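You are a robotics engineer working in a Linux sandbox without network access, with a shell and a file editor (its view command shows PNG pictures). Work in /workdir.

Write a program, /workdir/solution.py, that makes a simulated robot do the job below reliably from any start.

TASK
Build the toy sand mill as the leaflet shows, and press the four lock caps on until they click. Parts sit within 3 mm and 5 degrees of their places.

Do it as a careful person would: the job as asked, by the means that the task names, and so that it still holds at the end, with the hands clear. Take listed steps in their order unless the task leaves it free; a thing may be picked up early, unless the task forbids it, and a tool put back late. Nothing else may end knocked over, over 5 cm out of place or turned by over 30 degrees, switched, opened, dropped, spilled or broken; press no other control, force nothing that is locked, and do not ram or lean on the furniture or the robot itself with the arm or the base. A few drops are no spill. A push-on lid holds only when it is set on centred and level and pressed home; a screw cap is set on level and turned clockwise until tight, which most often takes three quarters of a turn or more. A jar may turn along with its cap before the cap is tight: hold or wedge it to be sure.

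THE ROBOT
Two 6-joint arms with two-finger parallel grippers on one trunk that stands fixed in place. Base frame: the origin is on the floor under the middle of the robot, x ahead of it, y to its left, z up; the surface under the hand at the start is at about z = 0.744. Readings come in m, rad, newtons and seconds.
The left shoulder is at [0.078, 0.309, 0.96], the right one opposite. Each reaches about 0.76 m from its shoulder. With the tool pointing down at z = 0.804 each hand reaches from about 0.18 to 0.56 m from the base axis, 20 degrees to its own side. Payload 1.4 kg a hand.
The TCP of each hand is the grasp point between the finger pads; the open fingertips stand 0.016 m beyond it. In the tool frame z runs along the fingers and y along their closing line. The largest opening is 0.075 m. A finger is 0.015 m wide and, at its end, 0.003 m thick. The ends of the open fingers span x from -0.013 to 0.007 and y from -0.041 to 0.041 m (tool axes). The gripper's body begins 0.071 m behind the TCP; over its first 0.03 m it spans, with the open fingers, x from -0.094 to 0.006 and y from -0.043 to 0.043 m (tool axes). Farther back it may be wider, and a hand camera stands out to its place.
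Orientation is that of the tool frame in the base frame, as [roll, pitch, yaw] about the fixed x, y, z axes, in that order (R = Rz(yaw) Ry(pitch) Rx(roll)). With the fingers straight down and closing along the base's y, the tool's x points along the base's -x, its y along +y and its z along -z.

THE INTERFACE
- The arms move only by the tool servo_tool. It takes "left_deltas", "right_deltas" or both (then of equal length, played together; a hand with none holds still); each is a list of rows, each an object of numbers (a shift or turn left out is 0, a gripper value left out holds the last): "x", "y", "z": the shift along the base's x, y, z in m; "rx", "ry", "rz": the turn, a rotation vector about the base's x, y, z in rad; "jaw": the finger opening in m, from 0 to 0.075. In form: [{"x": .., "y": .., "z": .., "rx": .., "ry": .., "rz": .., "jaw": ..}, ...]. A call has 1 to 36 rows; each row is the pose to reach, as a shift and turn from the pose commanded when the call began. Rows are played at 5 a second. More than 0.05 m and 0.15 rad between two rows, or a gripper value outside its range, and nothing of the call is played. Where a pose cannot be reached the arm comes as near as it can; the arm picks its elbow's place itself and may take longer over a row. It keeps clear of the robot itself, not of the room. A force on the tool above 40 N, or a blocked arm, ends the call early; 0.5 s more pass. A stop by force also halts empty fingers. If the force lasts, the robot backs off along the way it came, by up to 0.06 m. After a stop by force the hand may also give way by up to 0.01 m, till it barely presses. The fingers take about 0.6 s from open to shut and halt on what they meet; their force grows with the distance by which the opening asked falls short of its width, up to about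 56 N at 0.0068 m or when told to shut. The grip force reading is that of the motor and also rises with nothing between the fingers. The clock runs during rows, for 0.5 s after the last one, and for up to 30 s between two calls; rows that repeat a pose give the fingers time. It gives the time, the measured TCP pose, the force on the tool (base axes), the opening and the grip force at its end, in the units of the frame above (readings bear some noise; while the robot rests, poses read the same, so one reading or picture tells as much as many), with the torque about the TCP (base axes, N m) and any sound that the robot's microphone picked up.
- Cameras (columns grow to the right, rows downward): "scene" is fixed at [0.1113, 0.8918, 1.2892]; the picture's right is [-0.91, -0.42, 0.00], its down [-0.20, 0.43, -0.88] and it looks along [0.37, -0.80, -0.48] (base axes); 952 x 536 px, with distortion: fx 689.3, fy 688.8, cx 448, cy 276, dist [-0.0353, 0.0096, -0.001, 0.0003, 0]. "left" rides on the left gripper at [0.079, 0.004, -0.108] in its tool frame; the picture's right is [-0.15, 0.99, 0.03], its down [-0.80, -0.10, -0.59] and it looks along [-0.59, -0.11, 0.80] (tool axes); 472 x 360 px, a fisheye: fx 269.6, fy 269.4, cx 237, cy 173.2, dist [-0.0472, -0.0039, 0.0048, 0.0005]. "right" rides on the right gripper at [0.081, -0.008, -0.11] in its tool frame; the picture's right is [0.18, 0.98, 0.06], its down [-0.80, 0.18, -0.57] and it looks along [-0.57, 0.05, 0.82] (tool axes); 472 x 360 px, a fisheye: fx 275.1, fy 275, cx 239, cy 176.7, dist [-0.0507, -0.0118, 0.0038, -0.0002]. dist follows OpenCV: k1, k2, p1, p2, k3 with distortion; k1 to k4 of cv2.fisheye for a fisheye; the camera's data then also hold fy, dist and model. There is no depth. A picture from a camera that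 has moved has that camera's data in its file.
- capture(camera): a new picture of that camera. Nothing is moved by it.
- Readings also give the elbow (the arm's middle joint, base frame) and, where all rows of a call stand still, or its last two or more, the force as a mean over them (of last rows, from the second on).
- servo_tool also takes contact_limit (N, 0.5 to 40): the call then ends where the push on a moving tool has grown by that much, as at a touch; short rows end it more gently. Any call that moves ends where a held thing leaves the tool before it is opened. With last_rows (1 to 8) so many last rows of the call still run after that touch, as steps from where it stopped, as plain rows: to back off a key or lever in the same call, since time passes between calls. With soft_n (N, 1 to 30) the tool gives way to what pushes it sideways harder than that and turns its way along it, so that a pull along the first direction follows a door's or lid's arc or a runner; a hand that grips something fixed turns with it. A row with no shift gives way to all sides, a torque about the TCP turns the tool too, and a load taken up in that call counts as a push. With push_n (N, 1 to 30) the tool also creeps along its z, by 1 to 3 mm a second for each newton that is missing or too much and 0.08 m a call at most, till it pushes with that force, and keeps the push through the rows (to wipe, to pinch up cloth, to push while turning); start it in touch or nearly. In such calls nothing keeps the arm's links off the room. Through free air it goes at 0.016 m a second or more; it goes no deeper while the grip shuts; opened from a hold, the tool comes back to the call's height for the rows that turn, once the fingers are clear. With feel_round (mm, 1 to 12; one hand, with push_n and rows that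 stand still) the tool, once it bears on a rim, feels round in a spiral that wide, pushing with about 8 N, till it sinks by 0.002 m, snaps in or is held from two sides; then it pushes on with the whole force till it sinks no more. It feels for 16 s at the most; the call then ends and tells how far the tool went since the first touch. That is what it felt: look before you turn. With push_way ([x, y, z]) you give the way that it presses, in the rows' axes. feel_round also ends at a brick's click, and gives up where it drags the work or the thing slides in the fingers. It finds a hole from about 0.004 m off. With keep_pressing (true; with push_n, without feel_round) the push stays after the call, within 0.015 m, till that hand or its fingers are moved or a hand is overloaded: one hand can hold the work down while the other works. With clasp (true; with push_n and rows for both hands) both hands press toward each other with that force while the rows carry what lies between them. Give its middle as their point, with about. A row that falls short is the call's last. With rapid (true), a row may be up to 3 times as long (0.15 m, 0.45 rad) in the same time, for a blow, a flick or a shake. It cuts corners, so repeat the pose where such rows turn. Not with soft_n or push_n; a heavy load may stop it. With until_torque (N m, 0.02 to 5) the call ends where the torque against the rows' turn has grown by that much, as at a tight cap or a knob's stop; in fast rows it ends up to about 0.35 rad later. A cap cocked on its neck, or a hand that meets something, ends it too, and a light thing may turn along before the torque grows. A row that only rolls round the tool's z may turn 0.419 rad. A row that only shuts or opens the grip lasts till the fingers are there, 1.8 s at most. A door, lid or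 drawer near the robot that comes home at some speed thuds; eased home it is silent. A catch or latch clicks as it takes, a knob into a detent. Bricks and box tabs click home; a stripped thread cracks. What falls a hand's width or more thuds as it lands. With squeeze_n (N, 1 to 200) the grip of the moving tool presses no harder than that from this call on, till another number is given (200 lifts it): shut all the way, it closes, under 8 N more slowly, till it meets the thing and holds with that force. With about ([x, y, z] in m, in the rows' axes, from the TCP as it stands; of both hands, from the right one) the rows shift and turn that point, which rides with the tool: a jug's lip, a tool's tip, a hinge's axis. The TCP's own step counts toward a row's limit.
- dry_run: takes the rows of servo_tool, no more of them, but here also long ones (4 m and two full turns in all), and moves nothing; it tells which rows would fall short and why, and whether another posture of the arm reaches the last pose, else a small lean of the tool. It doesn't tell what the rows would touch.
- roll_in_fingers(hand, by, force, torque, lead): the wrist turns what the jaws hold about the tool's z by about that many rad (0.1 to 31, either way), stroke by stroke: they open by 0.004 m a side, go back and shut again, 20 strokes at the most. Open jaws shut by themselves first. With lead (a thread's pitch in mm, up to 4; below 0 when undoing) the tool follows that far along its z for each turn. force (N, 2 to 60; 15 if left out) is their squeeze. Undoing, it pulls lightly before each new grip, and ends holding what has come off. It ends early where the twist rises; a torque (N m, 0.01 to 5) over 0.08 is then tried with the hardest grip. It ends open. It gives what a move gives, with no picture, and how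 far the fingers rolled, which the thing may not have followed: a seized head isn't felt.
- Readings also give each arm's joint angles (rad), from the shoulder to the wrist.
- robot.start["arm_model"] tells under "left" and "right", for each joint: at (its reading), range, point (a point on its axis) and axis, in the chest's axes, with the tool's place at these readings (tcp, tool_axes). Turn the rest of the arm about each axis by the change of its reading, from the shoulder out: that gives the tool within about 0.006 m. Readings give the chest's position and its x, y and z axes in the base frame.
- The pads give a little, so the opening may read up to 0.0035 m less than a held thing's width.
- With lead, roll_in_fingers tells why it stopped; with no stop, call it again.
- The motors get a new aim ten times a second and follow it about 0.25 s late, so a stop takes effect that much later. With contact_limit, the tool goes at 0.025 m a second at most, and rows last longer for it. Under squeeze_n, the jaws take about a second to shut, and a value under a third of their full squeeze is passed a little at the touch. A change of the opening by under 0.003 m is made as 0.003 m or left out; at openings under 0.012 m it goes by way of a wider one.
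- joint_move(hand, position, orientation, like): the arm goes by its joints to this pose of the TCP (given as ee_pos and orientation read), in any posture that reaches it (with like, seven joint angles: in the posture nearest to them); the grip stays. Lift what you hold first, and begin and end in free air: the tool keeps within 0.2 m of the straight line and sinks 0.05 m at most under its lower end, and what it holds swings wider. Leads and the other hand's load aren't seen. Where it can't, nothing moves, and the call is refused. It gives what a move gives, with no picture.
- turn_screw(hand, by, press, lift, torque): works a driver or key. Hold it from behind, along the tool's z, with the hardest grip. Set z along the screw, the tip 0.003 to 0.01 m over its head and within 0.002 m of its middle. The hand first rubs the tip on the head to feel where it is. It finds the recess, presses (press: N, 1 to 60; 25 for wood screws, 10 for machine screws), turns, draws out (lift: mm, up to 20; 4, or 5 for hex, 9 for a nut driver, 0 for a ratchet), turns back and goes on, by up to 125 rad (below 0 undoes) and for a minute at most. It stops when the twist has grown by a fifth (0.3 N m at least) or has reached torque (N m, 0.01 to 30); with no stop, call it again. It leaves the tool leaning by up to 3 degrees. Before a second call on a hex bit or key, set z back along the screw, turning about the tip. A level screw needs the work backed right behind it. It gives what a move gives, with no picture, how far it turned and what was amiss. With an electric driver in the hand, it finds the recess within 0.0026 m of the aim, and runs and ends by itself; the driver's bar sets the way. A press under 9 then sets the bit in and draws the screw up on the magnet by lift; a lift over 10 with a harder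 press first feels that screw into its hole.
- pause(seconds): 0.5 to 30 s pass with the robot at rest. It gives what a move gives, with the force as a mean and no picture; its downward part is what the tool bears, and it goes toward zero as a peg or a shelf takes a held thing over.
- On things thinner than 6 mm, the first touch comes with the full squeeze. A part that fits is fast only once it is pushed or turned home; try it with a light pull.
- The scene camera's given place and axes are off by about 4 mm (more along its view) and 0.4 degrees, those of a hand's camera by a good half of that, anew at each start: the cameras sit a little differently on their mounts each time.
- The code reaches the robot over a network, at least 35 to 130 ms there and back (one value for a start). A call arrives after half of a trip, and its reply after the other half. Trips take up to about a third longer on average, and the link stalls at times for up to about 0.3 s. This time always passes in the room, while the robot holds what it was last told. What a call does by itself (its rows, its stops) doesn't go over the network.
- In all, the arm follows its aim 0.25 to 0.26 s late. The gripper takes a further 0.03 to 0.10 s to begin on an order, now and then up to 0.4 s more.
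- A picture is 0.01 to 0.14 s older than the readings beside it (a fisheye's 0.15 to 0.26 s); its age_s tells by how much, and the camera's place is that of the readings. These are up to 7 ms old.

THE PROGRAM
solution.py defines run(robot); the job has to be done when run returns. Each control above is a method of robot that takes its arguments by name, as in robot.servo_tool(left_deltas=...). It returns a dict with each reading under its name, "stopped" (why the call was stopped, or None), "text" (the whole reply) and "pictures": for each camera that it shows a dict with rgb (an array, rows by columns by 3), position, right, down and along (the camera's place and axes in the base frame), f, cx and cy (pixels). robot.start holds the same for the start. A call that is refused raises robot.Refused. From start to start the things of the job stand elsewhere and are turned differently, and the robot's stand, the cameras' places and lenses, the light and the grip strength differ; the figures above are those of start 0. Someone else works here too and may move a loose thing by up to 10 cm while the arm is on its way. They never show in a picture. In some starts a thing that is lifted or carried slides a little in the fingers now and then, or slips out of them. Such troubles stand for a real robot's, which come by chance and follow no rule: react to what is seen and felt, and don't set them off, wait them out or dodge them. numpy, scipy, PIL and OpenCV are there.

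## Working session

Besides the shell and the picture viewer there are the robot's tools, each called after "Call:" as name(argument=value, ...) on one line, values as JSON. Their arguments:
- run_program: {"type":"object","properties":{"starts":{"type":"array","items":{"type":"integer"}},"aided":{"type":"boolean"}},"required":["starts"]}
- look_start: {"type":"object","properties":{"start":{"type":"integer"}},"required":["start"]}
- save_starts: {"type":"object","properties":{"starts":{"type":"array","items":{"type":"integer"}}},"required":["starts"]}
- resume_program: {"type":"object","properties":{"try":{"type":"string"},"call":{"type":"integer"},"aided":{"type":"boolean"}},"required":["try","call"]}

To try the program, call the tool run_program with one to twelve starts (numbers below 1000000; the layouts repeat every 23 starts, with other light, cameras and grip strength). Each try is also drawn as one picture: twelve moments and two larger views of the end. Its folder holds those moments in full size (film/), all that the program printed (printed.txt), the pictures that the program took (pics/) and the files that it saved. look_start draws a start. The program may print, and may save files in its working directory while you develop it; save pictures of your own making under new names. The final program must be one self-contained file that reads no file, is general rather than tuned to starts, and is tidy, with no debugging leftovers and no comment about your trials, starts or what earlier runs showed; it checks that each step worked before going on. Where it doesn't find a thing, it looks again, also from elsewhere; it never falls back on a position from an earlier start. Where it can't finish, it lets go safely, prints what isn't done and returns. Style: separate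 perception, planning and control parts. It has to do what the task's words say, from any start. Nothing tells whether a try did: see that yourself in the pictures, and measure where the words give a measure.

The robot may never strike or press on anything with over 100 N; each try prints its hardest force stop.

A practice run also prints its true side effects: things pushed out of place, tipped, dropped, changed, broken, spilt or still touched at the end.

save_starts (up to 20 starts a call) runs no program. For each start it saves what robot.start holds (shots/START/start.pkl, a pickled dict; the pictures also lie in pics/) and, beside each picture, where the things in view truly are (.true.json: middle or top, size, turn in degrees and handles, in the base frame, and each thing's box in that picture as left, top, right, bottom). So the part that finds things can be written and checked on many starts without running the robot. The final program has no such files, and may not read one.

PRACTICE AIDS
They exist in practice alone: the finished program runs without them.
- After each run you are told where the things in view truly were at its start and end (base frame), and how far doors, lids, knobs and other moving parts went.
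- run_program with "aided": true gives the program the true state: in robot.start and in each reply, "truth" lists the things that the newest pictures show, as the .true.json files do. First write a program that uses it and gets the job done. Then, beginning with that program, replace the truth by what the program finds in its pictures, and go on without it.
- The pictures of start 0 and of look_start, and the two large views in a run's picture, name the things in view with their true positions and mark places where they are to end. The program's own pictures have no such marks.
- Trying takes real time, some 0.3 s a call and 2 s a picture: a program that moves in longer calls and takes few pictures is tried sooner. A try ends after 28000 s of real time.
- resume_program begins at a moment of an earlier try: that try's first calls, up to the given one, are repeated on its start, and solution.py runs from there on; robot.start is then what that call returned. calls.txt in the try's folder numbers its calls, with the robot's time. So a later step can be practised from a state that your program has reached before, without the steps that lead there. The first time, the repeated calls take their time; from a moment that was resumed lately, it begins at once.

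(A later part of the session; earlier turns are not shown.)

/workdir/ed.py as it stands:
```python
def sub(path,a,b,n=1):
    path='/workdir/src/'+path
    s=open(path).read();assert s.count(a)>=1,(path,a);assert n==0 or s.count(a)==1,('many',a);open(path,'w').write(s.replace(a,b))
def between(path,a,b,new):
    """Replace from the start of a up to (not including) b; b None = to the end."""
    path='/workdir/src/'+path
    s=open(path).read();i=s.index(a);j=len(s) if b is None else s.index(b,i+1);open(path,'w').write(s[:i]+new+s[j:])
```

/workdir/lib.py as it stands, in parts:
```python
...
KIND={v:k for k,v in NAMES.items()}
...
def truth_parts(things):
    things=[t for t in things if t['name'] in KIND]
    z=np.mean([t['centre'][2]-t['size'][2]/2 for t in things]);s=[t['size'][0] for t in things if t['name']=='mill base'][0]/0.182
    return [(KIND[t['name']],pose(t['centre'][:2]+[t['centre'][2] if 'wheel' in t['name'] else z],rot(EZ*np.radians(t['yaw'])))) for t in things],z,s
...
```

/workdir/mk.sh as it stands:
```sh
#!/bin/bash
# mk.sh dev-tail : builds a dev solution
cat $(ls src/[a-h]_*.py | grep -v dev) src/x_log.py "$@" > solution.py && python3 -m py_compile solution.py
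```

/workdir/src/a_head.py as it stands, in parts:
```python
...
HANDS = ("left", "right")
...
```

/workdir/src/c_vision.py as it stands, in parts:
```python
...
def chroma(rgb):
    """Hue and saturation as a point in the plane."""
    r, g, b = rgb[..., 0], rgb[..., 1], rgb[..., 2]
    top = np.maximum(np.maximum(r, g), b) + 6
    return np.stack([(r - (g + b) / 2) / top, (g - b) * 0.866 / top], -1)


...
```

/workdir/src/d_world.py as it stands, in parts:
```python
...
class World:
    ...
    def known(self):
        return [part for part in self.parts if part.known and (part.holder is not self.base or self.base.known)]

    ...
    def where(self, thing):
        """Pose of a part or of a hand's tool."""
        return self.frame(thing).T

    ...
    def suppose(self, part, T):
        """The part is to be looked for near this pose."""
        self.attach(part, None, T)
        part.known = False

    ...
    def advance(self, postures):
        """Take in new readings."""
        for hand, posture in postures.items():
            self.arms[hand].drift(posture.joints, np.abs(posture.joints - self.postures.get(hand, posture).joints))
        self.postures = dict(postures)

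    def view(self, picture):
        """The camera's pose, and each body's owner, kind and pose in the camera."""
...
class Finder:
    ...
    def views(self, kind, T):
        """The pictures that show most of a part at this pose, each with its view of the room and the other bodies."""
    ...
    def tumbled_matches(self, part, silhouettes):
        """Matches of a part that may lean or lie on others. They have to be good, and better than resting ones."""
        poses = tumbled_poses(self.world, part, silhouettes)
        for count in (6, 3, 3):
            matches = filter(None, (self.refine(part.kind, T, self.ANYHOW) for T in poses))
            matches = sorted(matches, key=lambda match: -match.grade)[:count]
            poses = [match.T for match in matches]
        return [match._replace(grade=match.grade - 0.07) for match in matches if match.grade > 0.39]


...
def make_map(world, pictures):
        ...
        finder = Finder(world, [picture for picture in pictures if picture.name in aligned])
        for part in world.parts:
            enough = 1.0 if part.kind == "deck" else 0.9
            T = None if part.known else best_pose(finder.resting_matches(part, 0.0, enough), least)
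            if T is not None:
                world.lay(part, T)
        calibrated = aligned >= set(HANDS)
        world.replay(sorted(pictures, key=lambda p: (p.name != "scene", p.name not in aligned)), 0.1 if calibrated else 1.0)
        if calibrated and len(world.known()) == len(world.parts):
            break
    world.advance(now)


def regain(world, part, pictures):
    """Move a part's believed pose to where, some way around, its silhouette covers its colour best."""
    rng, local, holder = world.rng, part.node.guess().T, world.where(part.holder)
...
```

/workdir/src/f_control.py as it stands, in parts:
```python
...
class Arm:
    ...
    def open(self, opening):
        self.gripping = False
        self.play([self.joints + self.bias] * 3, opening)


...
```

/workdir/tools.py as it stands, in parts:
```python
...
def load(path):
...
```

```bash
cd /workdir && python3 - <<'EOF'
from ed import *
sub('d_world.py','''        """Matches of a part that may lean or lie on others. They have to be good, and better than resting ones."""''','''        """Matches of a part that may lean or lie on others. They have to be good, better than resting ones,
        and in view of a hand's camera."""''')
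sub('d_world.py','''        return [match._replace(grade=match.grade - 0.07) for match in matches if match.grade > 0.39]''','''        return [match._replace(grade=match.grade - 0.07) for match in matches
                if match.grade > 0.39 and any(view[0].name in HANDS for view in self.views(part.kind, match.T))]''')
sub('d_world.py','''        if calibrated and len(world.known()) == len(world.parts):
            break
    world.advance(now)
''','''        if calibrated and len(world.known()) == len(world.parts):
            break
    world.advance(now)
    for part in world.parts:
        if not part.known:
            world.suppose(part, world.where(world.base))
''')
EOF
sed -n 175,493p src/g_task.py; cat src/h_run.py src/x_run.py
```

```text
        if apart(target(0), planned) > 0.008:
            raise Setback(f"the {NAMES[part.kind]} has moved")
        self.low_arm = arm
        arm.glide(target(0.002))
        self.scout.watch([arm.hand], [part])
        dbg("   seen", arm.miss(target(0), self.PADS) * 1000)  # dev
        if np.linalg.norm(arm.miss(target(0), self.PADS)[:3]) > 0.012:
            raise Setback(f"the fingers don't get to the {NAMES[part.kind]}")
        arm.settle(target(0), self.PADS, np.array([1, 1, 1.3, 0.04, 0.04, 0.03]), 0.0016)

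    def grasp(self, arm, part, hold):
        self.picked_at = arm.tool
        arm.grip()
        dbg("   gap %.1f of %.1f" % (arm.gap * 1000, hold.width * 1000))  # dev
        if arm.gap < self.EMPTY_GAP or abs(arm.gap + PAD_GIVE - hold.width) > 0.004:
            part.known = False
            raise Setback(f"the fingers missed the {NAMES[part.kind]}")

    def pick(self, arm, part, hold):
        self.reach_for(arm, part, hold)
        aimed = self.world.where(part) @ hold.T
        self.grasp(arm, part, hold)
        across = arm.tool[:3, 1]
        centred = shifted(aimed, across * (across @ (arm.tool - aimed)[:3, 3]))
        self.world.attach(part, arm.hand, centred @ inverse(hold.seated), pivot=self.PADS)
        self.rise(0.03)
        before = part.node.guess().T  # dev
        self.scout.watch([arm.hand, "scene"], [part])
        dbg("   in hand", difference(part.node.guess().T, before) * 1000, "gap %.1f" % (arm.gap * 1000))  # dev
        if apart(inverse(part.node.guess().T), hold.seated) > 0.009:
            raise Setback(f"the {NAMES[part.kind]} has shifted in the fingers")

    def slide(self, arm, part, hold, goal):
        """Move a part over the table, gripped or hooked."""
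        world = self.world
        self.reach_for(arm, part, hold)
        if hold.width:
            self.grasp(arm, part, hold)
        in_hand = inverse(arm.tool) @ world.where(part)
        arm.glide(goal @ inverse(in_hand), 0.004, free=False, force=0 if hold.width else self.DRAG_FORCE)
        world.lay(part, pose((arm.tool @ in_hand)[:3, 3], goal[:3, :3]), 4.0)
        if hold.width:
            arm.open(hold.opening(RELEASE_SLACK))
        self.rise()
        self.scout.watch([arm.hand, "scene"], [part])
        dbg("   slid", difference(world.where(part), goal) * 1000)  # dev

    def lower_and_open(self, arm, T):
        if np.linalg.norm((T - arm.tool)[:3, 3]) > 0.01:
            arm.travel(shifted(T, 0.025 * EZ))
            self.low_arm = arm
            arm.glide(T, 0.005, free=False)
        self.low_arm = arm
        arm.open(arm.gap + PAD_GIVE + RELEASE_SLACK)

    def set_down(self, arm, part, goal):
        """A part that is let go leaning tips by itself, and has to be found anew."""
        world = self.world
        self.lower_and_open(arm, shifted(goal @ inverse(part.node.guess().T), -0.001 * EZ))
        world.lay(part, pose(world.where(part)[:3, 3], goal[:3, :3]))
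        part.known = lean_of(part.kind, goal) < 0.05
        self.rise()
        if part.known:
            self.scout.watch([arm.hand], [part])

    def fit(self, arm, part, seat, turn):
        """Put the held part into its seat and let go. Tells whether it went in."""
        world = self.world
        watched = [part, world.base] + [below.part for below, _ in seat.anchors]
        watch = lambda: self.scout.watch([arm.hand, "scene"], watched)
        target = lambda offset: seat.actual(world) @ pose(offset) @ turn @ inverse(part.node.guess().T)
        arm.travel(target((seat.entry + 0.025) * EZ))
        planned = target(0 * EZ)
        for dither in self.DITHER:
            watch()
            if apart(target(0 * EZ), planned) > 0.008:
                raise Setback(f"the {NAMES[part.kind]} or its seat has shifted")
            self.low_arm = arm
            aim = dither + self.lee(arm, part) @ seat.actual(world)[:3, :3]
            arm.glide(target(aim + (seat.entry + 0.004) * EZ))
            self.line_up(arm, part, lambda: target(aim + (seat.entry + 0.003) * EZ), watch)
            if (self.push_in(arm, part, seat, target(aim)) if part.kind in self.FORCES else
                    self.ease_in(arm, part, seat, target, aim, watch)):
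                break
            arm.glide(shifted(arm.tool, 0.018 * EZ), free=False)
            self.shake(watched)
        else:
            return False
        T = world.where(part)
        if part.kind == "cap":
            seat.fill(part)
            T = seat.actual(world)
        world.attach(part, world.base, T, 2.0)
        self.shake(watched)
        arm.open(arm.gap + PAD_GIVE + RELEASE_SLACK)
        self.rise()
        watch()
        dbg("   RESULT", difference(world.where(part), seat.nominal(world) @ turn) * 1000, np.array(seat.offset(world, part)) * [1000, 1000, 57.3]); dbg_truth(self, part)  # dev
        return True

    def lee(self, arm, part):
        """A part that lands on a pin is pushed the way that the arm yields, so it's aimed a little to the other side."""
        return -self.LEE * (part.kind in PINNED) * unit(arm.yielding(part.node.guess().T[:3, 3]) * [1, 1, 0])

    @staticmethod
    def gauge(part, height):
        """The held part's place on the tool, and how much its misses along and about each axis matter."""
        return part.node.guess().T[:3, 3], np.array([1, 1, height, 0.03, 0.03, 0.005 if part.kind in ROUND else 0.04])

    def line_up(self, arm, part, target, watch, free=True):
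        """Correct the held part's pose until the cameras agree that it's right."""
        focus, weights = self.gauge(part, 0.3 if free else 0.5)
        for _ in range(4):
            arm.settle(target(), focus, weights, 0.0009, free)
            watch()
            dbg("   seen", arm.miss(target(), focus) * 1000)  # dev
            miss = np.linalg.norm(arm.miss(target(), focus) * weights)
            if miss < 0.0012:
                break
        if miss > 0.005:
            raise Setback(f"the {NAMES[part.kind]} doesn't get to its seat")

    def push_in(self, arm, part, seat, home):
        """Lower the part and press. Tells whether it went home: a cap must click."""
        (focus, weights), clicks = self.gauge(part, 0.3), self.rig.clicks
        arm.nudge(home, focus, weights, free=False)
        dbg("   in", arm.miss(home, focus) * 1000, arm.force)  # dev
        height = lambda: -arm.miss(home, focus)[2]
        clicked = lambda: part.kind == "cap" and self.rig.clicks > clicks
        for force in self.FORCES[part.kind]:
            astray = np.linalg.norm(arm.miss(home, focus)[:2]) > 0.0035 + 0.00012 * force
            if clicked() or astray or (force > 6 and height() > seat.entry - 0.003):
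                return clicked()
            arm.press(force, focus, np.clip(height(), 0, 0.004))
            dbg("   push", force, arm.miss(home, focus) * 1000, arm.force)  # dev
            if part.kind != "cap" and height() < 0.002:
                break
        return clicked() if part.kind == "cap" else height() < 0.0035

    def ease_in(self, arm, part, seat, target, aim, watch):
        """Lower a part that has play in its seat, and centre it just before it bears. Tells whether it is down."""
        focus, weights = self.gauge(part, 0.3)
        height = lambda: -arm.miss(target(aim), focus)[2]
        arm.nudge(target(aim + 0.001 * EZ), focus, weights, free=False)
        dbg("   in", arm.miss(target(aim), focus) * 1000, arm.force)  # dev
        if height() < 0.7 * seat.entry:
            self.line_up(arm, part, lambda: target(seat.centring(self.world) + 0.001 * EZ), watch, free=False)
        return height() < 0.003

    @staticmethod
    def shake(parts):
        """Parts that have touched each other may have moved a little."""
        for part in set(parts):
            part.node.loosen(part.play() * (0.25 if part.holder is None else 0.5))

    def rise(self, height=0.04):
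        """Lift the hand that is down at the work, if there is one."""
        arm, self.low_arm = self.low_arm, None
        if arm is not None:
            arm.glide(shifted(arm.tool, height * EZ), free=False)

    def put_back(self):
        """Let go of what a hand holds, at the place that it was taken from."""
        for hand, arm in self.rig.arms.items():
            if arm.gripping:
                self.lower_and_open(arm, self.picked_at if arm.gap > self.EMPTY_GAP else arm.tool)
            for part in self.world.parts:
                if part.holder == hand:
                    self.world.lose(part)
        self.rise()

    def recover(self, seat):
        """After a setback: get clear of the work, and keep only a grip that is known to be good."""
        world = self.world
        for part in [part for part in world.parts if part.holder in HANDS]:
            arm = self.rig.arms[part.holder]
            if arm.gripping and arm.gap > self.EMPTY_GAP:
                self.rise()
                if part.known:
                    return
            elif part.kind == seat.kind and np.linalg.norm((seat.actual(world) - world.where(part))[:2, 3]) < 0.02:
                world.attach(part, world.base, seat.actual(world), 3.0)
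                part.known = False
        self.put_back()


# ======================================================================================
# The job: building the mill
# ======================================================================================

class Builder:
    """Works through the leaflet, one checked move at a time."""

    MOST_ROUNDS, MOST_SETBACKS = 110, 10

    def __init__(self, robot):
        self.rig = Rig(robot)
        self.world, self.scout = self.rig.world, Scout(self.rig)
        self.handler, self.seats = Handler(self.rig, self.scout), leaflet(self.world.base)
        self.foreman, self.regrip, self.inspected = None, False, False
        self.setbacks, self.vain_searches = collections.Counter(), collections.Counter()

    def open_seat(self):
        return next((seat for seat in self.seats if seat.part is None), None)

    def mill(self):
        return [part for part in self.world.parts if self.world.base in (part, part.holder)]

    def attempt(self, action, *arguments):
        try:
            action(*arguments)
            return True
        except (Setback, self.rig.robot.Refused) as setback:
            print("Setback:", setback)
            dbg("SETBACK", setback)  # dev
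            return False

    def build(self):
        for _ in range(self.MOST_ROUNDS):
            seat = self.open_seat()
            if self.inspected or self.setbacks[seat] >= self.MOST_SETBACKS:
                return
            self.setbacks[seat] += not self.attempt(self.work_toward, seat)

    def work_toward(self, seat):
        """Do the one thing that is due to get this seat filled, or with none left, to be sure of the mill."""
        self.handler.recover(seat)
        dbg_checkpoint(self)  # dev
        if self.foreman is None:
            self.foreman = Foreman(self.world, self.seats, self.scout.survey())
        elif seat is None or not all(part.known for part in self.mill()):
            self.inspect()
        elif self.missing(seat):
            self.search(self.missing(seat)[0])
        else:
            move, self.regrip = self.foreman.next_move(seat, self.regrip), False
            if move is None:
                self.handler.put_back()
                self.doubt(seat.kind)
                raise Setback(f"no way is seen to fit a {NAMES[seat.kind]}")
            dbg_move(self, move)  # dev
            try:
                self.carry_out(move, seat)
            except Setback:
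                move.part.mishaps[move.hand].append(self.world.where(move.hand))
                raise

    def missing(self, seat):
        """Lost parts that are worth a search now: once when they get lost, and again when their turn comes."""
        busy = any(self.world.held(hand) for hand in HANDS)
        return [part for part in self.world.parts
                if not (part.known or busy) and self.vain_searches[part] < 1 + (part.kind == seat.kind)]

    def search(self, part):
        self.scout.search(part)
        self.vain_searches[part] = 0 if part.known else self.vain_searches[part] + 1

    def doubt(self, kind):
        """Have the loose parts of this kind looked at again."""
        for part in self.world.known():
            part.known = part.built or part.kind != kind

    def carry_out(self, move, seat):
        handler, part, turn = self.handler, move.part, inverse(seat.actual(self.world)) @ move.goal
        arm = self.scout.take_arm(move.hand)
        if move.action == "slide":
            handler.slide(arm, part, move.hold, move.goal)
            return
        if part.holder != move.hand:
            handler.pick(arm, part, move.hold)
        if move.action == "relay":
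            handler.set_down(arm, part, move.goal)
        elif not handler.fit(arm, part, seat, turn):
            self.regrip = True
            raise Setback(f"the {NAMES[part.kind]} doesn't go in")
        elif seat.holds(self.world, part):
            seat.fill(part)
        elif not part.built:
            part.known = False
            raise Setback(f"the {NAMES[part.kind]} doesn't seem to sit right")

    def inspect(self):
        """Look the mill over. A part is taken to be gone only if nothing holds it down."""
        world = self.world
        self.handler.put_back()
        gone = self.scout.review(self.mill())
        dbg("   INSPECT gone", [p.kind for p in gone], [(s.kind, np.array(s.offset(world, s.part)) * [1000, 1000, 57.3]) for s in self.seats if s.part])  # dev
        if world.base in gone:
            world.base.known = False
            self.scout.search(world.base)
            raise Setback("the mill base has moved")
        due = self.open_seat()
        for seat in reversed(self.seats):
            held_down = seat.kind == "cap" or any(other.part and other.spot[2] > seat.spot[2] for other in self.seats)
            if seat.part and not held_down and (seat.part in gone or not seat.holds(world, seat.part)):
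                seat.part.built, seat.part = False, None
        for part in [part for part in self.mill() if not part.built]:
            if part in gone:
                world.lose(part)
            elif due is self.open_seat() and due.kind == part.kind != "cap" and due.holds(world, part):
                due.fill(part)
        self.inspected = self.open_seat() is None

    def finish(self):
        """Let go, take the hands clear, and tell how things stand."""
        def clear_away():
            self.handler.recover(self.open_seat())
            self.handler.put_back()
            for hand in HANDS:
                self.scout.park(hand)

        any(self.attempt(clear_away) for _ in range(3))
        undone = [NAMES[seat.kind] for seat in self.seats if seat.part is None]
        doubtful = [NAMES[seat.kind] for seat in self.seats
                    if seat.part and seat.kind not in PINNED and not seat.holds(self.world, seat.part)]
        print("Not fitted: " + ", ".join(undone) if undone else "The sand mill is built, and all four caps clicked.")
        if doubtful:
            print("May not sit exactly in place: " + ", ".join(doubtful))
        dbg("NOT DONE" if undone else "DONE", undone, doubtful)  # dev


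def run(robot):
    builder = Builder(robot)
    builder.build()
    builder.finish()
def run(robot):
    global DBG
    DBG = open('dbg.txt', 'w')
    robot = Logged(robot)
    try:
        if robot.start['time'] > 0:
            path = open('/workdir/resume.txt').read().strip()
            b = load_checkpoint(path); b.rig.robot = robot; robot.n += int(os.path.basename(path)[:-4]); b.rig.read(robot.start)
        else:
            b = Builder(robot)
        b.build(); b.finish()
    except Exception:
        import traceback; dbg(traceback.format_exc()); print('crash')
    dbg('END wall %.0f cpu %.0f' % (time.time() - robot.t0, time.process_time()))
```

```bash
cd /workdir && ./mk.sh src/x_dbg.py src/x_run.py && cp -r src bak/src_025 && cat > t104.py <<'EOF'
from lib import *
import json
R=pickle.load(open('dat/colours2.pkl','rb'));rows={r['n']:r for r in pickle.load(open('dat/rows.pkl','rb'))}
F={}
for n in R:
    if n<1000: continue
    allth={}
    for c in ('scene','left','right'):
        for t in json.load(open(f'shots/{n}/pics/000_{c}.true.json'))['things']: allth[(t['name'],tuple(t['centre']))]=t
    parts,z,s=truth_parts(list(allth.values()))
    f={'scale':s,'z':z,'scenev':rows[n]['v']}
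    f['vmin']=min(d['table'].max() for d in R[n].values());f['sat']=max((d['tables'].min(1)>225).mean() for d in R[n].values())*(n%23!=11)
    f['gmin']=min(d['grey'].max() for d in R[n].values());f['gmax']=max(d['grey'].max() for d in R[n].values())
    nz=[];sh=[]
    for c in('left','right'):
        g=cv2.imread(f'shots/{n}/pics/000_{c}.png').astype(np.float32)[60:300,100:370]
        nz.append(np.median(np.abs(g-cv2.blur(g,(3,3)))))
        y=cv2.GaussianBlur(g.mean(2),(0,0),.5);gr=lambda y:np.percentile(np.hypot(*np.gradient(y)),99.5)
        sh.append(gr(y)/gr(cv2.GaussianBlur(y,(0,0),2)))
    f['noise']=max(nz);f['sharp']=min(sh)
    f['deckc']=min([np.linalg.norm(chroma(d['deck'])-chroma(d['table'])) for d in R[n].values() if d.get('deck') is not None and n%23!=11]+[1])
    f['tg']=min([np.linalg.norm(chroma(d['grey'])-chroma(d['table'])) for d in R[n].values() if n%23!=11]+[1])
    f['tilt']=max(t.get('tilt',0) for t in allth.values() if t['name'] in KIND and 'wheel' not in t['name'])
    F[n]=f
for k in f:
    o=sorted(F,key=lambda n:F[n][k]);print(k,[(n,round(float(F[n][k]),3)) for n in o[:5]],'...',round(float(F[o[80]][k]),3),'...',[(n,round(float(F[n][k]),3)) for n in o[-5:]])
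EOF
python3 t104.py
```

```text
scale [(1008, 0.967), (1010, 0.967), (1031, 0.967), (1033, 0.967), (1054, 0.967)] ... 1.0 ... [(1049, 1.044), (1072, 1.044), (1095, 1.044), (1118, 1.044), (1141, 1.044)]
z [(1005, 0.731), (1028, 0.731), (1051, 0.731), (1074, 0.731), (1097, 0.731)] ... 0.741 ... [(1062, 0.75), (1085, 0.75), (1108, 0.75), (1131, 0.75), (1154, 0.75)]
scenev [(1083, 113.0), (1117, 115.0), (1140, 117.0), (1094, 117.5), (1062, 122.0)] ... 177.0 ... [(1088, 230.0), (1153, 231.0), (1067, 238.0), (1112, 239.0), (1078, 239.5)]
vmin [(1097, 122.0), (1132, 130.0), (1062, 131.0), (1094, 131.0), (1129, 131.0)] ... 174.0 ... [(1125, 216.0), (1053, 222.0), (1036, 230.0), (1030, 239.5), (1057, 240.0)]
sat [(1002, 0.0), (1003, 0.0), (1005, 0.0), (1006, 0.0), (1007, 0.0)] ... 0.0 ... [(1093, 0.042), (1053, 0.059), (1058, 0.064), (1111, 0.065), (1057, 0.113)]
gmin [(1092, 35.812), (1023, 44.594), (1046, 49.25), (1143, 49.25), (1073, 49.438)] ... 67.219 ... [(1087, 83.75), (1111, 84.156), (1110, 84.375), (1012, 90.969), (1126, 91.125)]
gmax [(1007, 54.062), (1046, 56.438), (1023, 57.562), (1092, 58.688), (1083, 58.938)] ... 79.75 ... [(1053, 100.125), (1126, 100.906), (1012, 101.625), (1087, 102.125), (1030, 102.688)]
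noise [(1007, 0.556), (1016, 0.556), (1029, 0.556), (1030, 0.556), (1061, 0.556)] ... 1.111 ... [(1149, 1.556), (1039, 1.667), (1114, 1.667), (1068, 1.667), (1156, 1.667)]
sharp [(1036, 1.603), (1061, 1.613), (1071, 1.637), (1060, 1.661), (1134, 1.676)] ... 1.962 ... [(1146, 2.263), (1096, 2.264), (1131, 2.276), (1132, 2.346), (1151, 2.45)]
deckc [(1048, 0.086), (1134, 0.089), (1140, 0.095), (1125, 0.103), (1118, 0.104)] ... 0.188 ... [(1092, 1.0), (1113, 1.0), (1115, 1.0), (1136, 1.0), (1138, 1.0)]
tg [(1083, 0.134), (1134, 0.141), (1088, 0.145), (1145, 0.147), (1021, 0.154)] ... 0.234 ... [(1046, 1.0), (1069, 1.0), (1092, 1.0), (1115, 1.0), (1138, 1.0)]
tilt [(1001, 0.0), (1002, 0.0), (1003, 0.0), (1004, 0.0), (1005, 0.0)] ... 0.0 ... [(1155, 0.0), (1156, 0.0), (1157, 0.0), (1158, 0.0), (1159, 0.0)]
```

Call:
run_program(starts=[163,1147,1098,1088,1057,1030,1134,1048,1036,1097,1083,1002])

```text
start 163: the program ran to its end; ended at 686 s after 406 calls; force stops 0; side effects: none; picture: runs/033_start163/film.png
truly, at the start (base frame, m): mill base middle [0.564, 0.124, 0.748], turned -64.0 degrees; short side frame middle [0.552, 0.365, 0.771], turned 81.0 degrees; short side frame middle [0.658, 0.406, 0.771], turned -107.0 degrees; big paddle wheel middle [0.331, -0.16, 0.771], turned -75.0 degrees; tall side frame middle [0.473, 0.367, 0.785], turned -59.0 degrees; tall side frame middle [0.304, 0.343, 0.785], turned 52.0 degrees; small paddle wheel middle [0.387, 0.201, 0.762], turned -14.0 degrees; top deck middle [0.529, -0.191, 0.747], turned 130.0 degrees; sand hopper middle [0.41, 0.482, 0.763], turned 97.0 degrees; hopper sieve middle [0.364, -0.026, 0.747], turned 163.0 degrees; lock cap middle [0.666, -0.074, 0.744], turned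 -110.0 degrees; lock cap middle [0.521, -0.096, 0.744], turned -17.0 degrees; lock cap middle [0.394, 0.033, 0.744], turned -109.0 degrees; lock cap middle [0.369, 0.069, 0.744], turned 83.0 degrees
truly, at the end (base frame, m): mill base middle [0.559, 0.126, 0.748], turned -65.0 degrees; short side frame middle [0.527, 0.111, 0.783], turned -65.0 degrees; short side frame middle [0.591, 0.141, 0.783], turned -65.0 degrees; big paddle wheel middle [0.56, 0.126, 0.789], turned -65.0 degrees; tall side frame middle [0.528, 0.111, 0.854], turned -65.0 degrees; tall side frame middle [0.591, 0.141, 0.854], turned 115.0 degrees; small paddle wheel middle [0.559, 0.125, 0.856], turned -65.0 degrees; top deck middle [0.559, 0.127, 0.899], turned 115.0 degrees; sand hopper middle [0.559, 0.126, 0.922], turned 45.0 degrees; hopper sieve middle [0.559, 0.126, 0.954], turned -171.0 degrees; lock cap middle [0.544, 0.076, 0.902], turned -91.0 degrees; lock cap middle [0.608, 0.106, 0.902], turned 12.0 degrees; lock cap middle [0.575, 0.176, 0.902], turned -64.0 degrees; lock cap middle [0.511, 0.146, 0.902], turned 99.0 degrees
The sand mill is built, and all four caps clicked.

start 1147: the program ran to its end; ended at 916 s after 490 calls; force stops 0; side effects: none; picture: runs/033_start1147/film.png
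truly, at the start (base frame, m): mill base middle [0.397, 0.023, 0.75], turned 84.0 degrees; short side frame middle [0.524, 0.238, 0.773], turned -179.0 degrees; short side frame middle [0.613, 0.236, 0.773], turned -81.0 degrees; big paddle wheel middle [0.543, -0.071, 0.772], turned 59.0 degrees; tall side frame middle [0.662, 0.085, 0.787], turned 94.0 degrees; tall side frame middle [0.426, 0.199, 0.787], turned -43.0 degrees; small paddle wheel middle [0.515, 0.397, 0.763], turned 154.0 degrees; top deck middle [0.585, -0.22, 0.748], turned -149.0 degrees; sand hopper middle [0.39, -0.172, 0.765], turned -112.0 degrees; hopper sieve middle [0.403, -0.276, 0.749], turned 116.0 degrees; lock cap middle [0.692, -0.234, 0.745], turned 6.0 degrees; lock cap middle [0.598, -0.417, 0.745], turned -27.0 degrees; lock cap middle [0.311, -0.071, 0.745], turned 138.0 degrees; lock cap middle [0.346, -0.362, 0.745], turned -169.0 degrees
truly, at the end (base frame, m): mill base middle [0.398, 0.024, 0.75], turned 84.0 degrees; short side frame middle [0.362, 0.027, 0.784], turned 84.0 degrees; short side frame middle [0.434, 0.02, 0.784], turned -96.0 degrees; big paddle wheel middle [0.399, 0.024, 0.791], turned 85.0 degrees; tall side frame middle [0.434, 0.021, 0.857], turned 84.0 degrees; tall side frame middle [0.363, 0.027, 0.857], turned -95.0 degrees; small paddle wheel middle [0.4, 0.023, 0.86], turned 85.0 degrees; top deck middle [0.398, 0.024, 0.902], turned -96.0 degrees; sand hopper middle [0.398, 0.023, 0.926], turned -104.0 degrees; hopper sieve middle [0.398, 0.023, 0.959], turned 149.0 degrees; lock cap middle [0.359, -0.013, 0.906], turned 33.0 degrees; lock cap middle [0.366, 0.066, 0.906], turned 64.0 degrees; lock cap middle [0.43, -0.019, 0.906],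 turned 86.0 degrees
Setback: the tall side frame doesn't seem to sit right
Setback: the sand hopper doesn't seem to sit right
Setback: the hopper sieve doesn't seem to sit right
The sand mill is built, and all four caps clicked.

start 1098: the program ran to its end; ended at 823 s after 429 calls; force stops 0; side effects: none; picture: runs/033_start1098/film.png
truly, at the start (base frame, m): mill base middle [0.476, 0.057, 0.761], turned -162.0 degrees; short side frame middle [0.65, 0.143, 0.782], turned -3.0 degrees; short side frame middle [0.632, 0.206, 0.782], turned 12.0 degrees; big paddle wheel middle [0.476, -0.134, 0.782], turned 117.0 degrees; tall side frame middle [0.441, 0.264, 0.796], turned -118.0 degrees; tall side frame middle [0.623, 0.317, 0.796], turned -48.0 degrees; small paddle wheel middle [0.544, 0.447, 0.773], turned -26.0 degrees; top deck middle [0.666, 0.009, 0.759], turned -43.0 degrees; sand hopper middle [0.649, -0.235, 0.775], turned 5.0 degrees; hopper sieve middle [0.4, -0.371, 0.76], turned -68.0 degrees; lock cap middle [0.371, -0.245, 0.756], turned 31.0 degrees; lock cap middle [0.456, -0.229, 0.756], turned 177.0 degrees; lock cap middle [0.529, -0.391, 0.756], turned 65.0 degrees; lock cap middle [0.759, -0.116, 0.756], turned 163.0 degrees
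truly, at the end (base frame, m): mill base middle [0.477, 0.057, 0.761], turned -162.0 degrees; short side frame middle [0.488, 0.025, 0.793], turned 19.0 degrees; short side frame middle [0.467, 0.089, 0.793], turned 19.0 degrees; big paddle wheel middle [0.478, 0.057, 0.8], turned -162.0 degrees; tall side frame middle [0.467, 0.089, 0.862], turned -162.0 degrees; tall side frame middle [0.488, 0.025, 0.862], turned -161.0 degrees; small paddle wheel middle [0.477, 0.058, 0.865], turned 18.0 degrees; top deck middle [0.477, 0.057, 0.905], turned 18.0 degrees; sand hopper middle [0.476, 0.057, 0.928], turned 46.0 degrees; hopper sieve middle [0.476, 0.056, 0.959], turned 55.0 degrees; lock cap middle [0.503, 0.101, 0.909], turned 41.0 degrees; lock cap middle [0.452, 0.013, 0.909], turned -166.0 degrees; lock cap middle [0.523, 0.037, 0.909], turned 106.0 degrees; lock cap middle [0.431, 0.078, 0.909], turned 163.0 degrees
Setback: the big paddle wheel or its seat has shifted
The sand mill is built, and all four caps clicked.

start 1088: the program ran to its end; ended at 599 s after 349 calls; force stops 0; side effects: none; picture: runs/033_start1088/film.png
truly, at the start (base frame, m): mill base middle [0.444, 0.314, 0.759], turned 161.0 degrees; short side frame middle [0.273, 0.261, 0.78], turned 122.0 degrees; short side frame middle [0.292, 0.773, 0.78], turned 163.0 degrees; big paddle wheel middle [0.411, 0.675, 0.78], turned -86.0 degrees; tall side frame middle [0.427, 0.547, 0.794], turned -88.0 degrees; tall side frame middle [0.536, 0.519, 0.794], turned -84.0 degrees; small paddle wheel middle [0.293, 0.499, 0.771], turned -139.0 degrees; top deck middle [0.579, 0.14, 0.757], turned -123.0 degrees; sand hopper middle [0.504, -0.026, 0.773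], turned 154.0 degrees; hopper sieve middle [0.357, -0.174, 0.758], turned 83.0 degrees; lock cap middle [0.296, 0.158, 0.754], turned -130.0 degrees; lock cap middle [0.426, -0.054, 0.754], turned -96.0 degrees; lock cap middle [0.616, 0.015, 0.754], turned -8.0 degrees; lock cap middle [0.313, 0.058, 0.754], turned 99.0 degrees
truly, at the end (base frame, m): mill base middle [0.444, 0.314, 0.759], turned 161.0 degrees; short side frame middle [0.433, 0.282, 0.791], turned 161.0 degrees; short side frame middle [0.455, 0.345, 0.791], turned 161.0 degrees; big paddle wheel middle [0.445, 0.314, 0.797], turned 161.0 degrees; tall side frame middle [0.433, 0.282, 0.859], turned 161.0 degrees; tall side frame middle [0.455, 0.346, 0.859], turned 161.0 degrees; small paddle wheel middle [0.445, 0.315, 0.862], turned 160.0 degrees; top deck middle [0.444, 0.314, 0.902], turned -19.0 degrees; sand hopper middle [0.444, 0.314, 0.924], turned 169.0 degrees; hopper sieve middle [0.443, 0.314, 0.955], turned 134.0 degrees; lock cap middle [0.42, 0.358, 0.906], turned -69.0 degrees; lock cap middle [0.491, 0.334, 0.906], turned -74.0 degrees; lock cap middle [0.397, 0.294, 0.906], turned -4.0 degrees; lock cap middle [0.468, 0.27, 0.906], turned 103.0 degrees
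The sand mill is built, and all four caps clicked.

start 1057: the program ran to its end; ended at 872 s after 475 calls; force stops 0; side effects: none; picture: runs/033_start1057/film.png
truly, at the start (base frame, m): mill base middle [0.335, 0.112, 0.744], turned 173.0 degrees; short side frame middle [0.471, 0.276, 0.766], turned 97.0 degrees; short side frame middle [0.403, 0.438, 0.766], turned 80.0 degrees; big paddle wheel middle [0.545, -0.393, 0.766], turned -11.0 degrees; tall side frame middle [0.393, 0.274, 0.781], turned -92.0 degrees; tall side frame middle [0.538, 0.035, 0.781], turned 51.0 degrees; small paddle wheel middle [0.518, 0.468, 0.757], turned -112.0 degrees; top deck middle [0.567, -0.195, 0.742], turned -11.0 degrees; sand hopper middle [0.416, -0.145, 0.759], turned 92.0 degrees; hopper sieve middle [0.333, -0.431, 0.743], turned 48.0 degrees; lock cap middle [0.501, -0.272, 0.74], turned 17.0 degrees; lock cap middle [0.31, -0.154, 0.74], turned 102.0 degrees; lock cap middle [0.322, -0.054, 0.74], turned 156.0 degrees; lock cap middle [0.306, 0.01, 0.74], turned 135.0 degrees
truly, at the end (base frame, m): mill base middle [0.335, 0.112, 0.744], turned 173.0 degrees; short side frame middle [0.331, 0.077, 0.778], turned 173.0 degrees; short side frame middle [0.339, 0.146, 0.778], turned -7.0 degrees; big paddle wheel middle [0.336, 0.111, 0.785], turned -7.0 degrees; tall side frame middle [0.331, 0.077, 0.849], turned -7.0 degrees; tall side frame middle [0.339, 0.146, 0.849], turned -7.0 degrees; small paddle wheel middle [0.335, 0.111, 0.852], turned 173.0 degrees; top deck middle [0.335, 0.112, 0.894], turned -7.0 degrees; sand hopper middle [0.335, 0.112, 0.917], turned 167.0 degrees; hopper sieve middle [0.335, 0.111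, 0.949], turned 130.0 degrees; lock cap middle [0.292, 0.081, 0.898], turned 50.0 degrees; lock cap middle [0.378, 0.141, 0.898], turned 161.0 degrees; lock cap middle [0.3, 0.151, 0.898], turned -178.0 degrees; lock cap middle [0.369, 0.072, 0.898], turned 143.0 degrees
Setback: the lock cap isn't where it was
Setback: the hopper sieve doesn't seem to sit right
The sand mill is built, and all four caps clicked.

start 1030: the program ran to its end; ended at 824 s after 455 calls; force stops 0; side effects: none; picture: runs/033_start1030/film.png
truly, at the start (base frame, m): mill base middle [0.535, 0.067, 0.748], turned -53.0 degrees; short side frame middle [0.63, 0.296, 0.77], turned 103.0 degrees; short side frame middle [0.491, 0.278, 0.77], turned -112.0 degrees; big paddle wheel middle [0.428, 0.394, 0.77], turned 106.0 degrees; tall side frame middle [0.711, 0.344, 0.784], turned -89.0 degrees; tall side frame middle [0.342, 0.245, 0.784], turned 108.0 degrees; small paddle wheel middle [0.654, -0.259, 0.761], turned -43.0 degrees; top deck middle [0.504, -0.165, 0.747], turned 169.0 degrees; sand hopper middle [0.352, -0.17, 0.762], turned 149.0 degrees; hopper sieve middle [0.518, -0.324, 0.747], turned 90.0 degrees; lock cap middle [0.398, -0.249, 0.744], turned -148.0 degrees; lock cap middle [0.63, -0.135, 0.744], turned 16.0 degrees; lock cap middle [0.302, 0.087, 0.744], turned 73.0 degrees; lock cap middle [0.398, 0.171, 0.744], turned 110.0 degrees
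truly, at the end (base frame, m): mill base middle [0.535, 0.067, 0.748], turned -53.0 degrees; short side frame middle [0.562, 0.088, 0.781], turned 127.0 degrees; short side frame middle [0.508, 0.047, 0.781], turned 127.0 degrees; big paddle wheel middle [0.535, 0.067, 0.787], turned -53.0 degrees; tall side frame middle [0.562, 0.088, 0.849], turned -53.0 degrees; tall side frame middle [0.508, 0.047, 0.849], turned 127.0 degrees; small paddle wheel middle [0.535, 0.068, 0.852], turned -53.0 degrees; top deck middle [0.535, 0.067, 0.893], turned 127.0 degrees; sand hopper middle [0.534, 0.067, 0.915], turned -175.0 degrees; hopper sieve middle [0.534, 0.066, 0.946], turned 134.0 degrees; lock cap middle [0.531, 0.017, 0.896], turned -171.0 degrees; lock cap middle [0.585, 0.058, 0.896], turned 32.0 degrees; lock cap middle [0.539, 0.118, 0.896], turned 141.0 degrees; lock cap middle [0.486, 0.076, 0.896], turned 89.0 degrees
Setback: the big paddle wheel has moved
The sand mill is built, and all four caps clicked.

start 1134: the program ran to its end; ended at 625 s after 355 calls; force stops 0; side effects: none; picture: runs/033_start1134/film.png
truly, at the start (base frame, m): mill base middle [0.444, 0.314, 0.759], turned 161.0 degrees; short side frame middle [0.273, 0.261, 0.78], turned 122.0 degrees; short side frame middle [0.292, 0.773, 0.78], turned 163.0 degrees; big paddle wheel middle [0.411, 0.675, 0.78], turned -86.0 degrees; tall side frame middle [0.427, 0.547, 0.794], turned -88.0 degrees; tall side frame middle [0.536, 0.519, 0.794], turned -84.0 degrees; small paddle wheel middle [0.293, 0.499, 0.771], turned -139.0 degrees; top deck middle [0.579, 0.14, 0.757], turned -123.0 degrees; sand hopper middle [0.504, -0.026, 0.773], turned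 154.0 degrees; hopper sieve middle [0.357, -0.174, 0.758], turned 83.0 degrees; lock cap middle [0.296, 0.158, 0.754], turned -130.0 degrees; lock cap middle [0.426, -0.054, 0.754], turned -96.0 degrees; lock cap middle [0.616, 0.015, 0.754], turned -8.0 degrees; lock cap middle [0.313, 0.057, 0.754], turned 99.0 degrees
truly, at the end (base frame, m): mill base middle [0.445, 0.313, 0.759], turned 161.0 degrees; short side frame middle [0.433, 0.282, 0.791], turned 160.0 degrees; short side frame middle [0.456, 0.345, 0.791], turned 161.0 degrees; big paddle wheel middle [0.445, 0.312, 0.797], turned 160.0 degrees; tall side frame middle [0.433, 0.282, 0.859], turned 160.0 degrees; tall side frame middle [0.456, 0.345, 0.859], turned 161.0 degrees; small paddle wheel middle [0.445, 0.313, 0.862], turned 160.0 degrees; top deck middle [0.445, 0.313, 0.902], turned -20.0 degrees; sand hopper middle [0.445, 0.313, 0.924], turned -152.0 degrees; hopper sieve middle [0.444, 0.313, 0.955], turned 160.0 degrees; lock cap middle [0.421, 0.357, 0.906], turned -75.0 degrees; lock cap middle [0.491, 0.333, 0.906], turned -76.0 degrees; lock cap middle [0.398, 0.294, 0.906], turned 5.0 degrees; lock cap middle [0.469, 0.269, 0.906], turned 110.0 degrees
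The sand mill is built, and all four caps clicked.

start 1048: the program ran to its end; ended at 673 s after 385 calls; force stops 0; side effects: none; picture: runs/033_start1048/film.png
truly, at the start (base frame, m): mill base middle [0.497, 0.311, 0.761], turned -174.0 degrees; short side frame middle [0.336, 0.638, 0.783], turned 11.0 degrees; short side frame middle [0.347, 0.741, 0.783], turned 144.0 degrees; big paddle wheel middle [0.513, -0.019, 0.782], turned 112.0 degrees; tall side frame middle [0.46, 0.465, 0.797], turned -103.0 degrees; tall side frame middle [0.564, 0.501, 0.797], turned -91.0 degrees; small paddle wheel middle [0.313, 0.161, 0.773], turned -15.0 degrees; top deck middle [0.502, 0.143, 0.759], turned 2.0 degrees; sand hopper middle [0.309, 0.353, 0.775], turned -163.0 degrees; hopper sieve middle [0.315, -0.033, 0.76], turned -140.0 degrees; lock cap middle [0.264, -0.156, 0.756], turned 153.0 degrees; lock cap middle [0.34, 0.261, 0.756], turned 12.0 degrees; lock cap middle [0.265, 0.085, 0.756], turned -75.0 degrees; lock cap middle [0.213, 0.102, 0.756], turned -137.0 degrees
truly, at the end (base frame, m): mill base middle [0.497, 0.311, 0.761], turned -174.0 degrees; short side frame middle [0.494, 0.345, 0.794], turned 6.0 degrees; short side frame middle [0.501, 0.277, 0.794], turned 6.0 degrees; big paddle wheel middle [0.497, 0.311, 0.8], turned -174.0 degrees; tall side frame middle [0.494, 0.345, 0.863], turned -174.0 degrees; tall side frame middle [0.501, 0.277, 0.863], turned -174.0 degrees; small paddle wheel middle [0.498, 0.312, 0.866], turned 6.0 degrees; top deck middle [0.498, 0.311, 0.907], turned 6.0 degrees; sand hopper middle [0.497, 0.311, 0.93], turned 115.0 degrees; hopper sieve middle [0.497, 0.311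, 0.962], turned -87.0 degrees; lock cap middle [0.532, 0.349, 0.911], turned -138.0 degrees; lock cap middle [0.463, 0.273, 0.911], turned -25.0 degrees; lock cap middle [0.539, 0.281, 0.911], turned 37.0 degrees; lock cap middle [0.456, 0.341, 0.911], turned 10.0 degrees
Setback: the tall side frame has shifted in the fingers
Setback: stopped in row 9 (left hand): the held thing left the tool; the commanded pose is now the measured one
The sand mill is built, and all four caps clicked.

start 1036: the program ran to its end; ended at 742 s after 418 calls; force stops 0; side effects: none; picture: runs/033_start1036/film.png
truly, at the start (base frame, m): mill base middle [0.482, -0.018, 0.75], turned 172.0 degrees; short side frame middle [0.517, 0.129, 0.772], turned -113.0 degrees; short side frame middle [0.581, 0.14, 0.772], turned -97.0 degrees; big paddle wheel middle [0.64, -0.13, 0.772], turned 72.0 degrees; tall side frame middle [0.492, 0.388, 0.787], turned -108.0 degrees; tall side frame middle [0.458, 0.2, 0.787], turned -56.0 degrees; small paddle wheel middle [0.702, 0.321, 0.763], turned 114.0 degrees; top deck middle [0.399, -0.439, 0.749], turned -56.0 degrees; sand hopper middle [0.713, -0.493, 0.765], turned -105.0 degrees; hopper sieve middle [0.407, -0.312, 0.75], turned 137.0 degrees; lock cap middle [0.356, -0.277, 0.746], turned -159.0 degrees; lock cap middle [0.533, -0.157, 0.746], turned -63.0 degrees; lock cap middle [0.512, -0.434, 0.746], turned -87.0 degrees; lock cap middle [0.546, -0.294, 0.746], turned -46.0 degrees
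truly, at the end (base frame, m): mill base middle [0.482, -0.017, 0.75], turned 172.0 degrees; short side frame middle [0.477, -0.051, 0.784], turned 172.0 degrees; short side frame middle [0.487, 0.017, 0.784], turned 172.0 degrees; big paddle wheel middle [0.483, -0.016, 0.79], turned -8.0 degrees; tall side frame middle [0.477, -0.051, 0.853], turned 172.0 degrees; tall side frame middle [0.487, 0.017, 0.853], turned -8.0 degrees; small paddle wheel middle [0.482, -0.017, 0.856], turned -8.0 degrees; top deck middle [0.482, -0.017, 0.897], turned -8.0 degrees; sand hopper middle [0.483, -0.016, 0.919], turned -57.0 degrees; hopper sieve middle [0.482, -0.017, 0.951], turned 145.0 degrees; lock cap middle [0.439, -0.046, 0.9], turned -65.0 degrees; lock cap middle [0.515, -0.056, 0.9], turned -53.0 degrees; lock cap middle [0.449, 0.022, 0.9], turned -23.0 degrees; lock cap middle [0.524, 0.011, 0.9], turned 0.0 degrees
The sand mill is built, and all four caps clicked.

start 1097: the program ran to its end; ended at 1102 s after 591 calls; force stops 0; side effects: none; picture: runs/033_start1097/film.png
truly, at the start (base frame, m): mill base middle [0.59, -0.016, 0.743], turned -114.0 degrees; short side frame middle [0.439, 0.279, 0.764], turned 5.0 degrees; short side frame middle [0.473, 0.179, 0.764], turned 105.0 degrees; big paddle wheel middle [0.421, -0.126, 0.764], turned 122.0 degrees; tall side frame middle [0.558, 0.363, 0.778], turned 5.0 degrees; tall side frame middle [0.536, 0.202, 0.778], turned -75.0 degrees; small paddle wheel middle [0.443, 0.387, 0.755], turned 113.0 degrees; top deck middle [0.786, -0.198, 0.741], turned 108.0 degrees; sand hopper middle [0.627, -0.297, 0.757], turned 162.0 degrees; hopper sieve middle [0.381,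 -0.312, 0.742], turned 173.0 degrees; lock cap middle [0.47, -0.193, 0.739], turned -55.0 degrees; lock cap middle [0.622, -0.181, 0.739], turned 30.0 degrees; lock cap middle [0.447, -0.265, 0.739], turned 43.0 degrees; lock cap middle [0.563, -0.337, 0.739], turned -135.0 degrees
truly, at the end (base frame, m): mill base middle [0.564, -0.027, 0.743], turned -131.0 degrees; short side frame middle [0.589, -0.048, 0.775], turned 49.0 degrees; short side frame middle [0.538, -0.004, 0.775], turned 49.0 degrees; big paddle wheel middle [0.565, -0.028, 0.782], turned -131.0 degrees; tall side frame middle [0.59, -0.048, 0.844], turned -131.0 degrees; tall side frame middle [0.539, -0.005, 0.844], turned -131.0 degrees; small paddle wheel middle [0.565, -0.027, 0.846], turned -130.0 degrees; top deck middle [0.564, -0.026, 0.887], turned 49.0 degrees; sand hopper middle [0.564, -0.026, 0.909], turned -176.0 degrees; hopper sieve middle [0.563, -0.027, 0.94], turned -145.0 degrees; lock cap middle [0.563, 0.024, 0.89], turned -52.0 degrees; lock cap middle [0.614, -0.02, 0.89], turned 42.0 degrees; lock cap middle [0.514, -0.033, 0.89], turned 87.0 degrees; lock cap middle [0.565, -0.077, 0.89], turned -100.0 degrees
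Setback: the hopper sieve isn't where it was
The sand mill is built, and all four caps clicked.

start 1083: the program ran to its end; ended at 694 s after 413 calls; force stops 0; side effects: none; picture: runs/033_start1083/film.png
truly, at the start (base frame, m): mill base middle [0.564, 0.124, 0.748], turned -64.0 degrees; short side frame middle [0.552, 0.365, 0.771], turned 81.0 degrees; short side frame middle [0.658, 0.406, 0.771], turned -107.0 degrees; big paddle wheel middle [0.331, -0.16, 0.771], turned -75.0 degrees; tall side frame middle [0.473, 0.367, 0.785], turned -59.0 degrees; tall side frame middle [0.304, 0.343, 0.785], turned 52.0 degrees; small paddle wheel middle [0.387, 0.201, 0.762], turned -14.0 degrees; top deck middle [0.529, -0.191, 0.747], turned 130.0 degrees; sand hopper middle [0.41, 0.482, 0.763], turned 97.0 degrees; hopper sieve middle [0.364, -0.026, 0.747], turned 163.0 degrees; lock cap middle [0.666, -0.074, 0.744], turned -110.0 degrees; lock cap middle [0.521, -0.096, 0.744], turned -17.0 degrees; lock cap middle [0.394, 0.033, 0.744], turned -109.0 degrees; lock cap middle [0.369, 0.069, 0.744], turned 83.0 degrees
truly, at the end (base frame, m): mill base middle [0.565, 0.124, 0.748], turned -64.0 degrees; short side frame middle [0.533, 0.109, 0.783], turned -64.0 degrees; short side frame middle [0.596, 0.139, 0.783], turned -64.0 degrees; big paddle wheel middle [0.565, 0.124, 0.789], turned -64.0 degrees; tall side frame middle [0.533, 0.109, 0.854], turned -64.0 degrees; tall side frame middle [0.596, 0.14, 0.854], turned 116.0 degrees; small paddle wheel middle [0.565, 0.125, 0.856], turned -64.0 degrees; top deck middle [0.565, 0.124, 0.899], turned 116.0 degrees; sand hopper middle [0.565, 0.124, 0.922],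 turned 40.0 degrees; hopper sieve middle [0.565, 0.124, 0.954], turned -170.0 degrees; lock cap middle [0.55, 0.074, 0.902], turned -99.0 degrees; lock cap middle [0.613, 0.105, 0.902], turned 7.0 degrees; lock cap middle [0.579, 0.175, 0.902], turned -110.0 degrees; lock cap middle [0.516, 0.144, 0.902], turned 106.0 degrees
The sand mill is built, and all four caps clicked.

start 1002: the program ran to its end; ended at 593 s after 355 calls; force stops 0; side effects: none; picture: runs/033_start1002/film.png
truly, at the start (base frame, m): mill base middle [0.497, 0.311, 0.761], turned -174.0 degrees; short side frame middle [0.336, 0.638, 0.783], turned 11.0 degrees; short side frame middle [0.347, 0.741, 0.783], turned 144.0 degrees; big paddle wheel middle [0.513, -0.019, 0.782], turned 112.0 degrees; tall side frame middle [0.46, 0.465, 0.797], turned -103.0 degrees; tall side frame middle [0.564, 0.501, 0.797], turned -91.0 degrees; small paddle wheel middle [0.313, 0.161, 0.773], turned -15.0 degrees; top deck middle [0.502, 0.143, 0.759], turned 2.0 degrees; sand hopper middle [0.309, 0.353, 0.775], turned -163.0 degrees; hopper sieve middle [0.315, -0.033, 0.76], turned -140.0 degrees; lock cap middle [0.264, -0.156, 0.756], turned 153.0 degrees; lock cap middle [0.34, 0.261, 0.756], turned 12.0 degrees; lock cap middle [0.265, 0.085, 0.756], turned -75.0 degrees; lock cap middle [0.213, 0.102, 0.756], turned -137.0 degrees
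truly, at the end (base frame, m): mill base middle [0.499, 0.311, 0.761], turned -174.0 degrees; short side frame middle [0.496, 0.345, 0.794], turned 6.0 degrees; short side frame middle [0.503, 0.277, 0.794], turned 6.0 degrees; big paddle wheel middle [0.5, 0.311, 0.8], turned -174.0 degrees; tall side frame middle [0.496, 0.345, 0.863], turned -174.0 degrees; tall side frame middle [0.503, 0.277, 0.863], turned -174.0 degrees; small paddle wheel middle [0.5, 0.311, 0.866], turned 6.0 degrees; top deck middle [0.5, 0.311, 0.907], turned 6.0 degrees; sand hopper middle [0.5, 0.311, 0.93], turned 126.0 degrees; hopper sieve middle [0.5, 0.311, 0.962], turned -101.0 degrees; lock cap middle [0.534, 0.349, 0.911], turned -134.0 degrees; lock cap middle [0.465, 0.273, 0.911], turned -4.0 degrees; lock cap middle [0.541, 0.281, 0.911], turned 17.0 degrees; lock cap middle [0.458, 0.341, 0.911], turned 26.0 degrees
Setback: the tall side frame has shifted in the fingers
The sand mill is built, and all four caps clicked.
```

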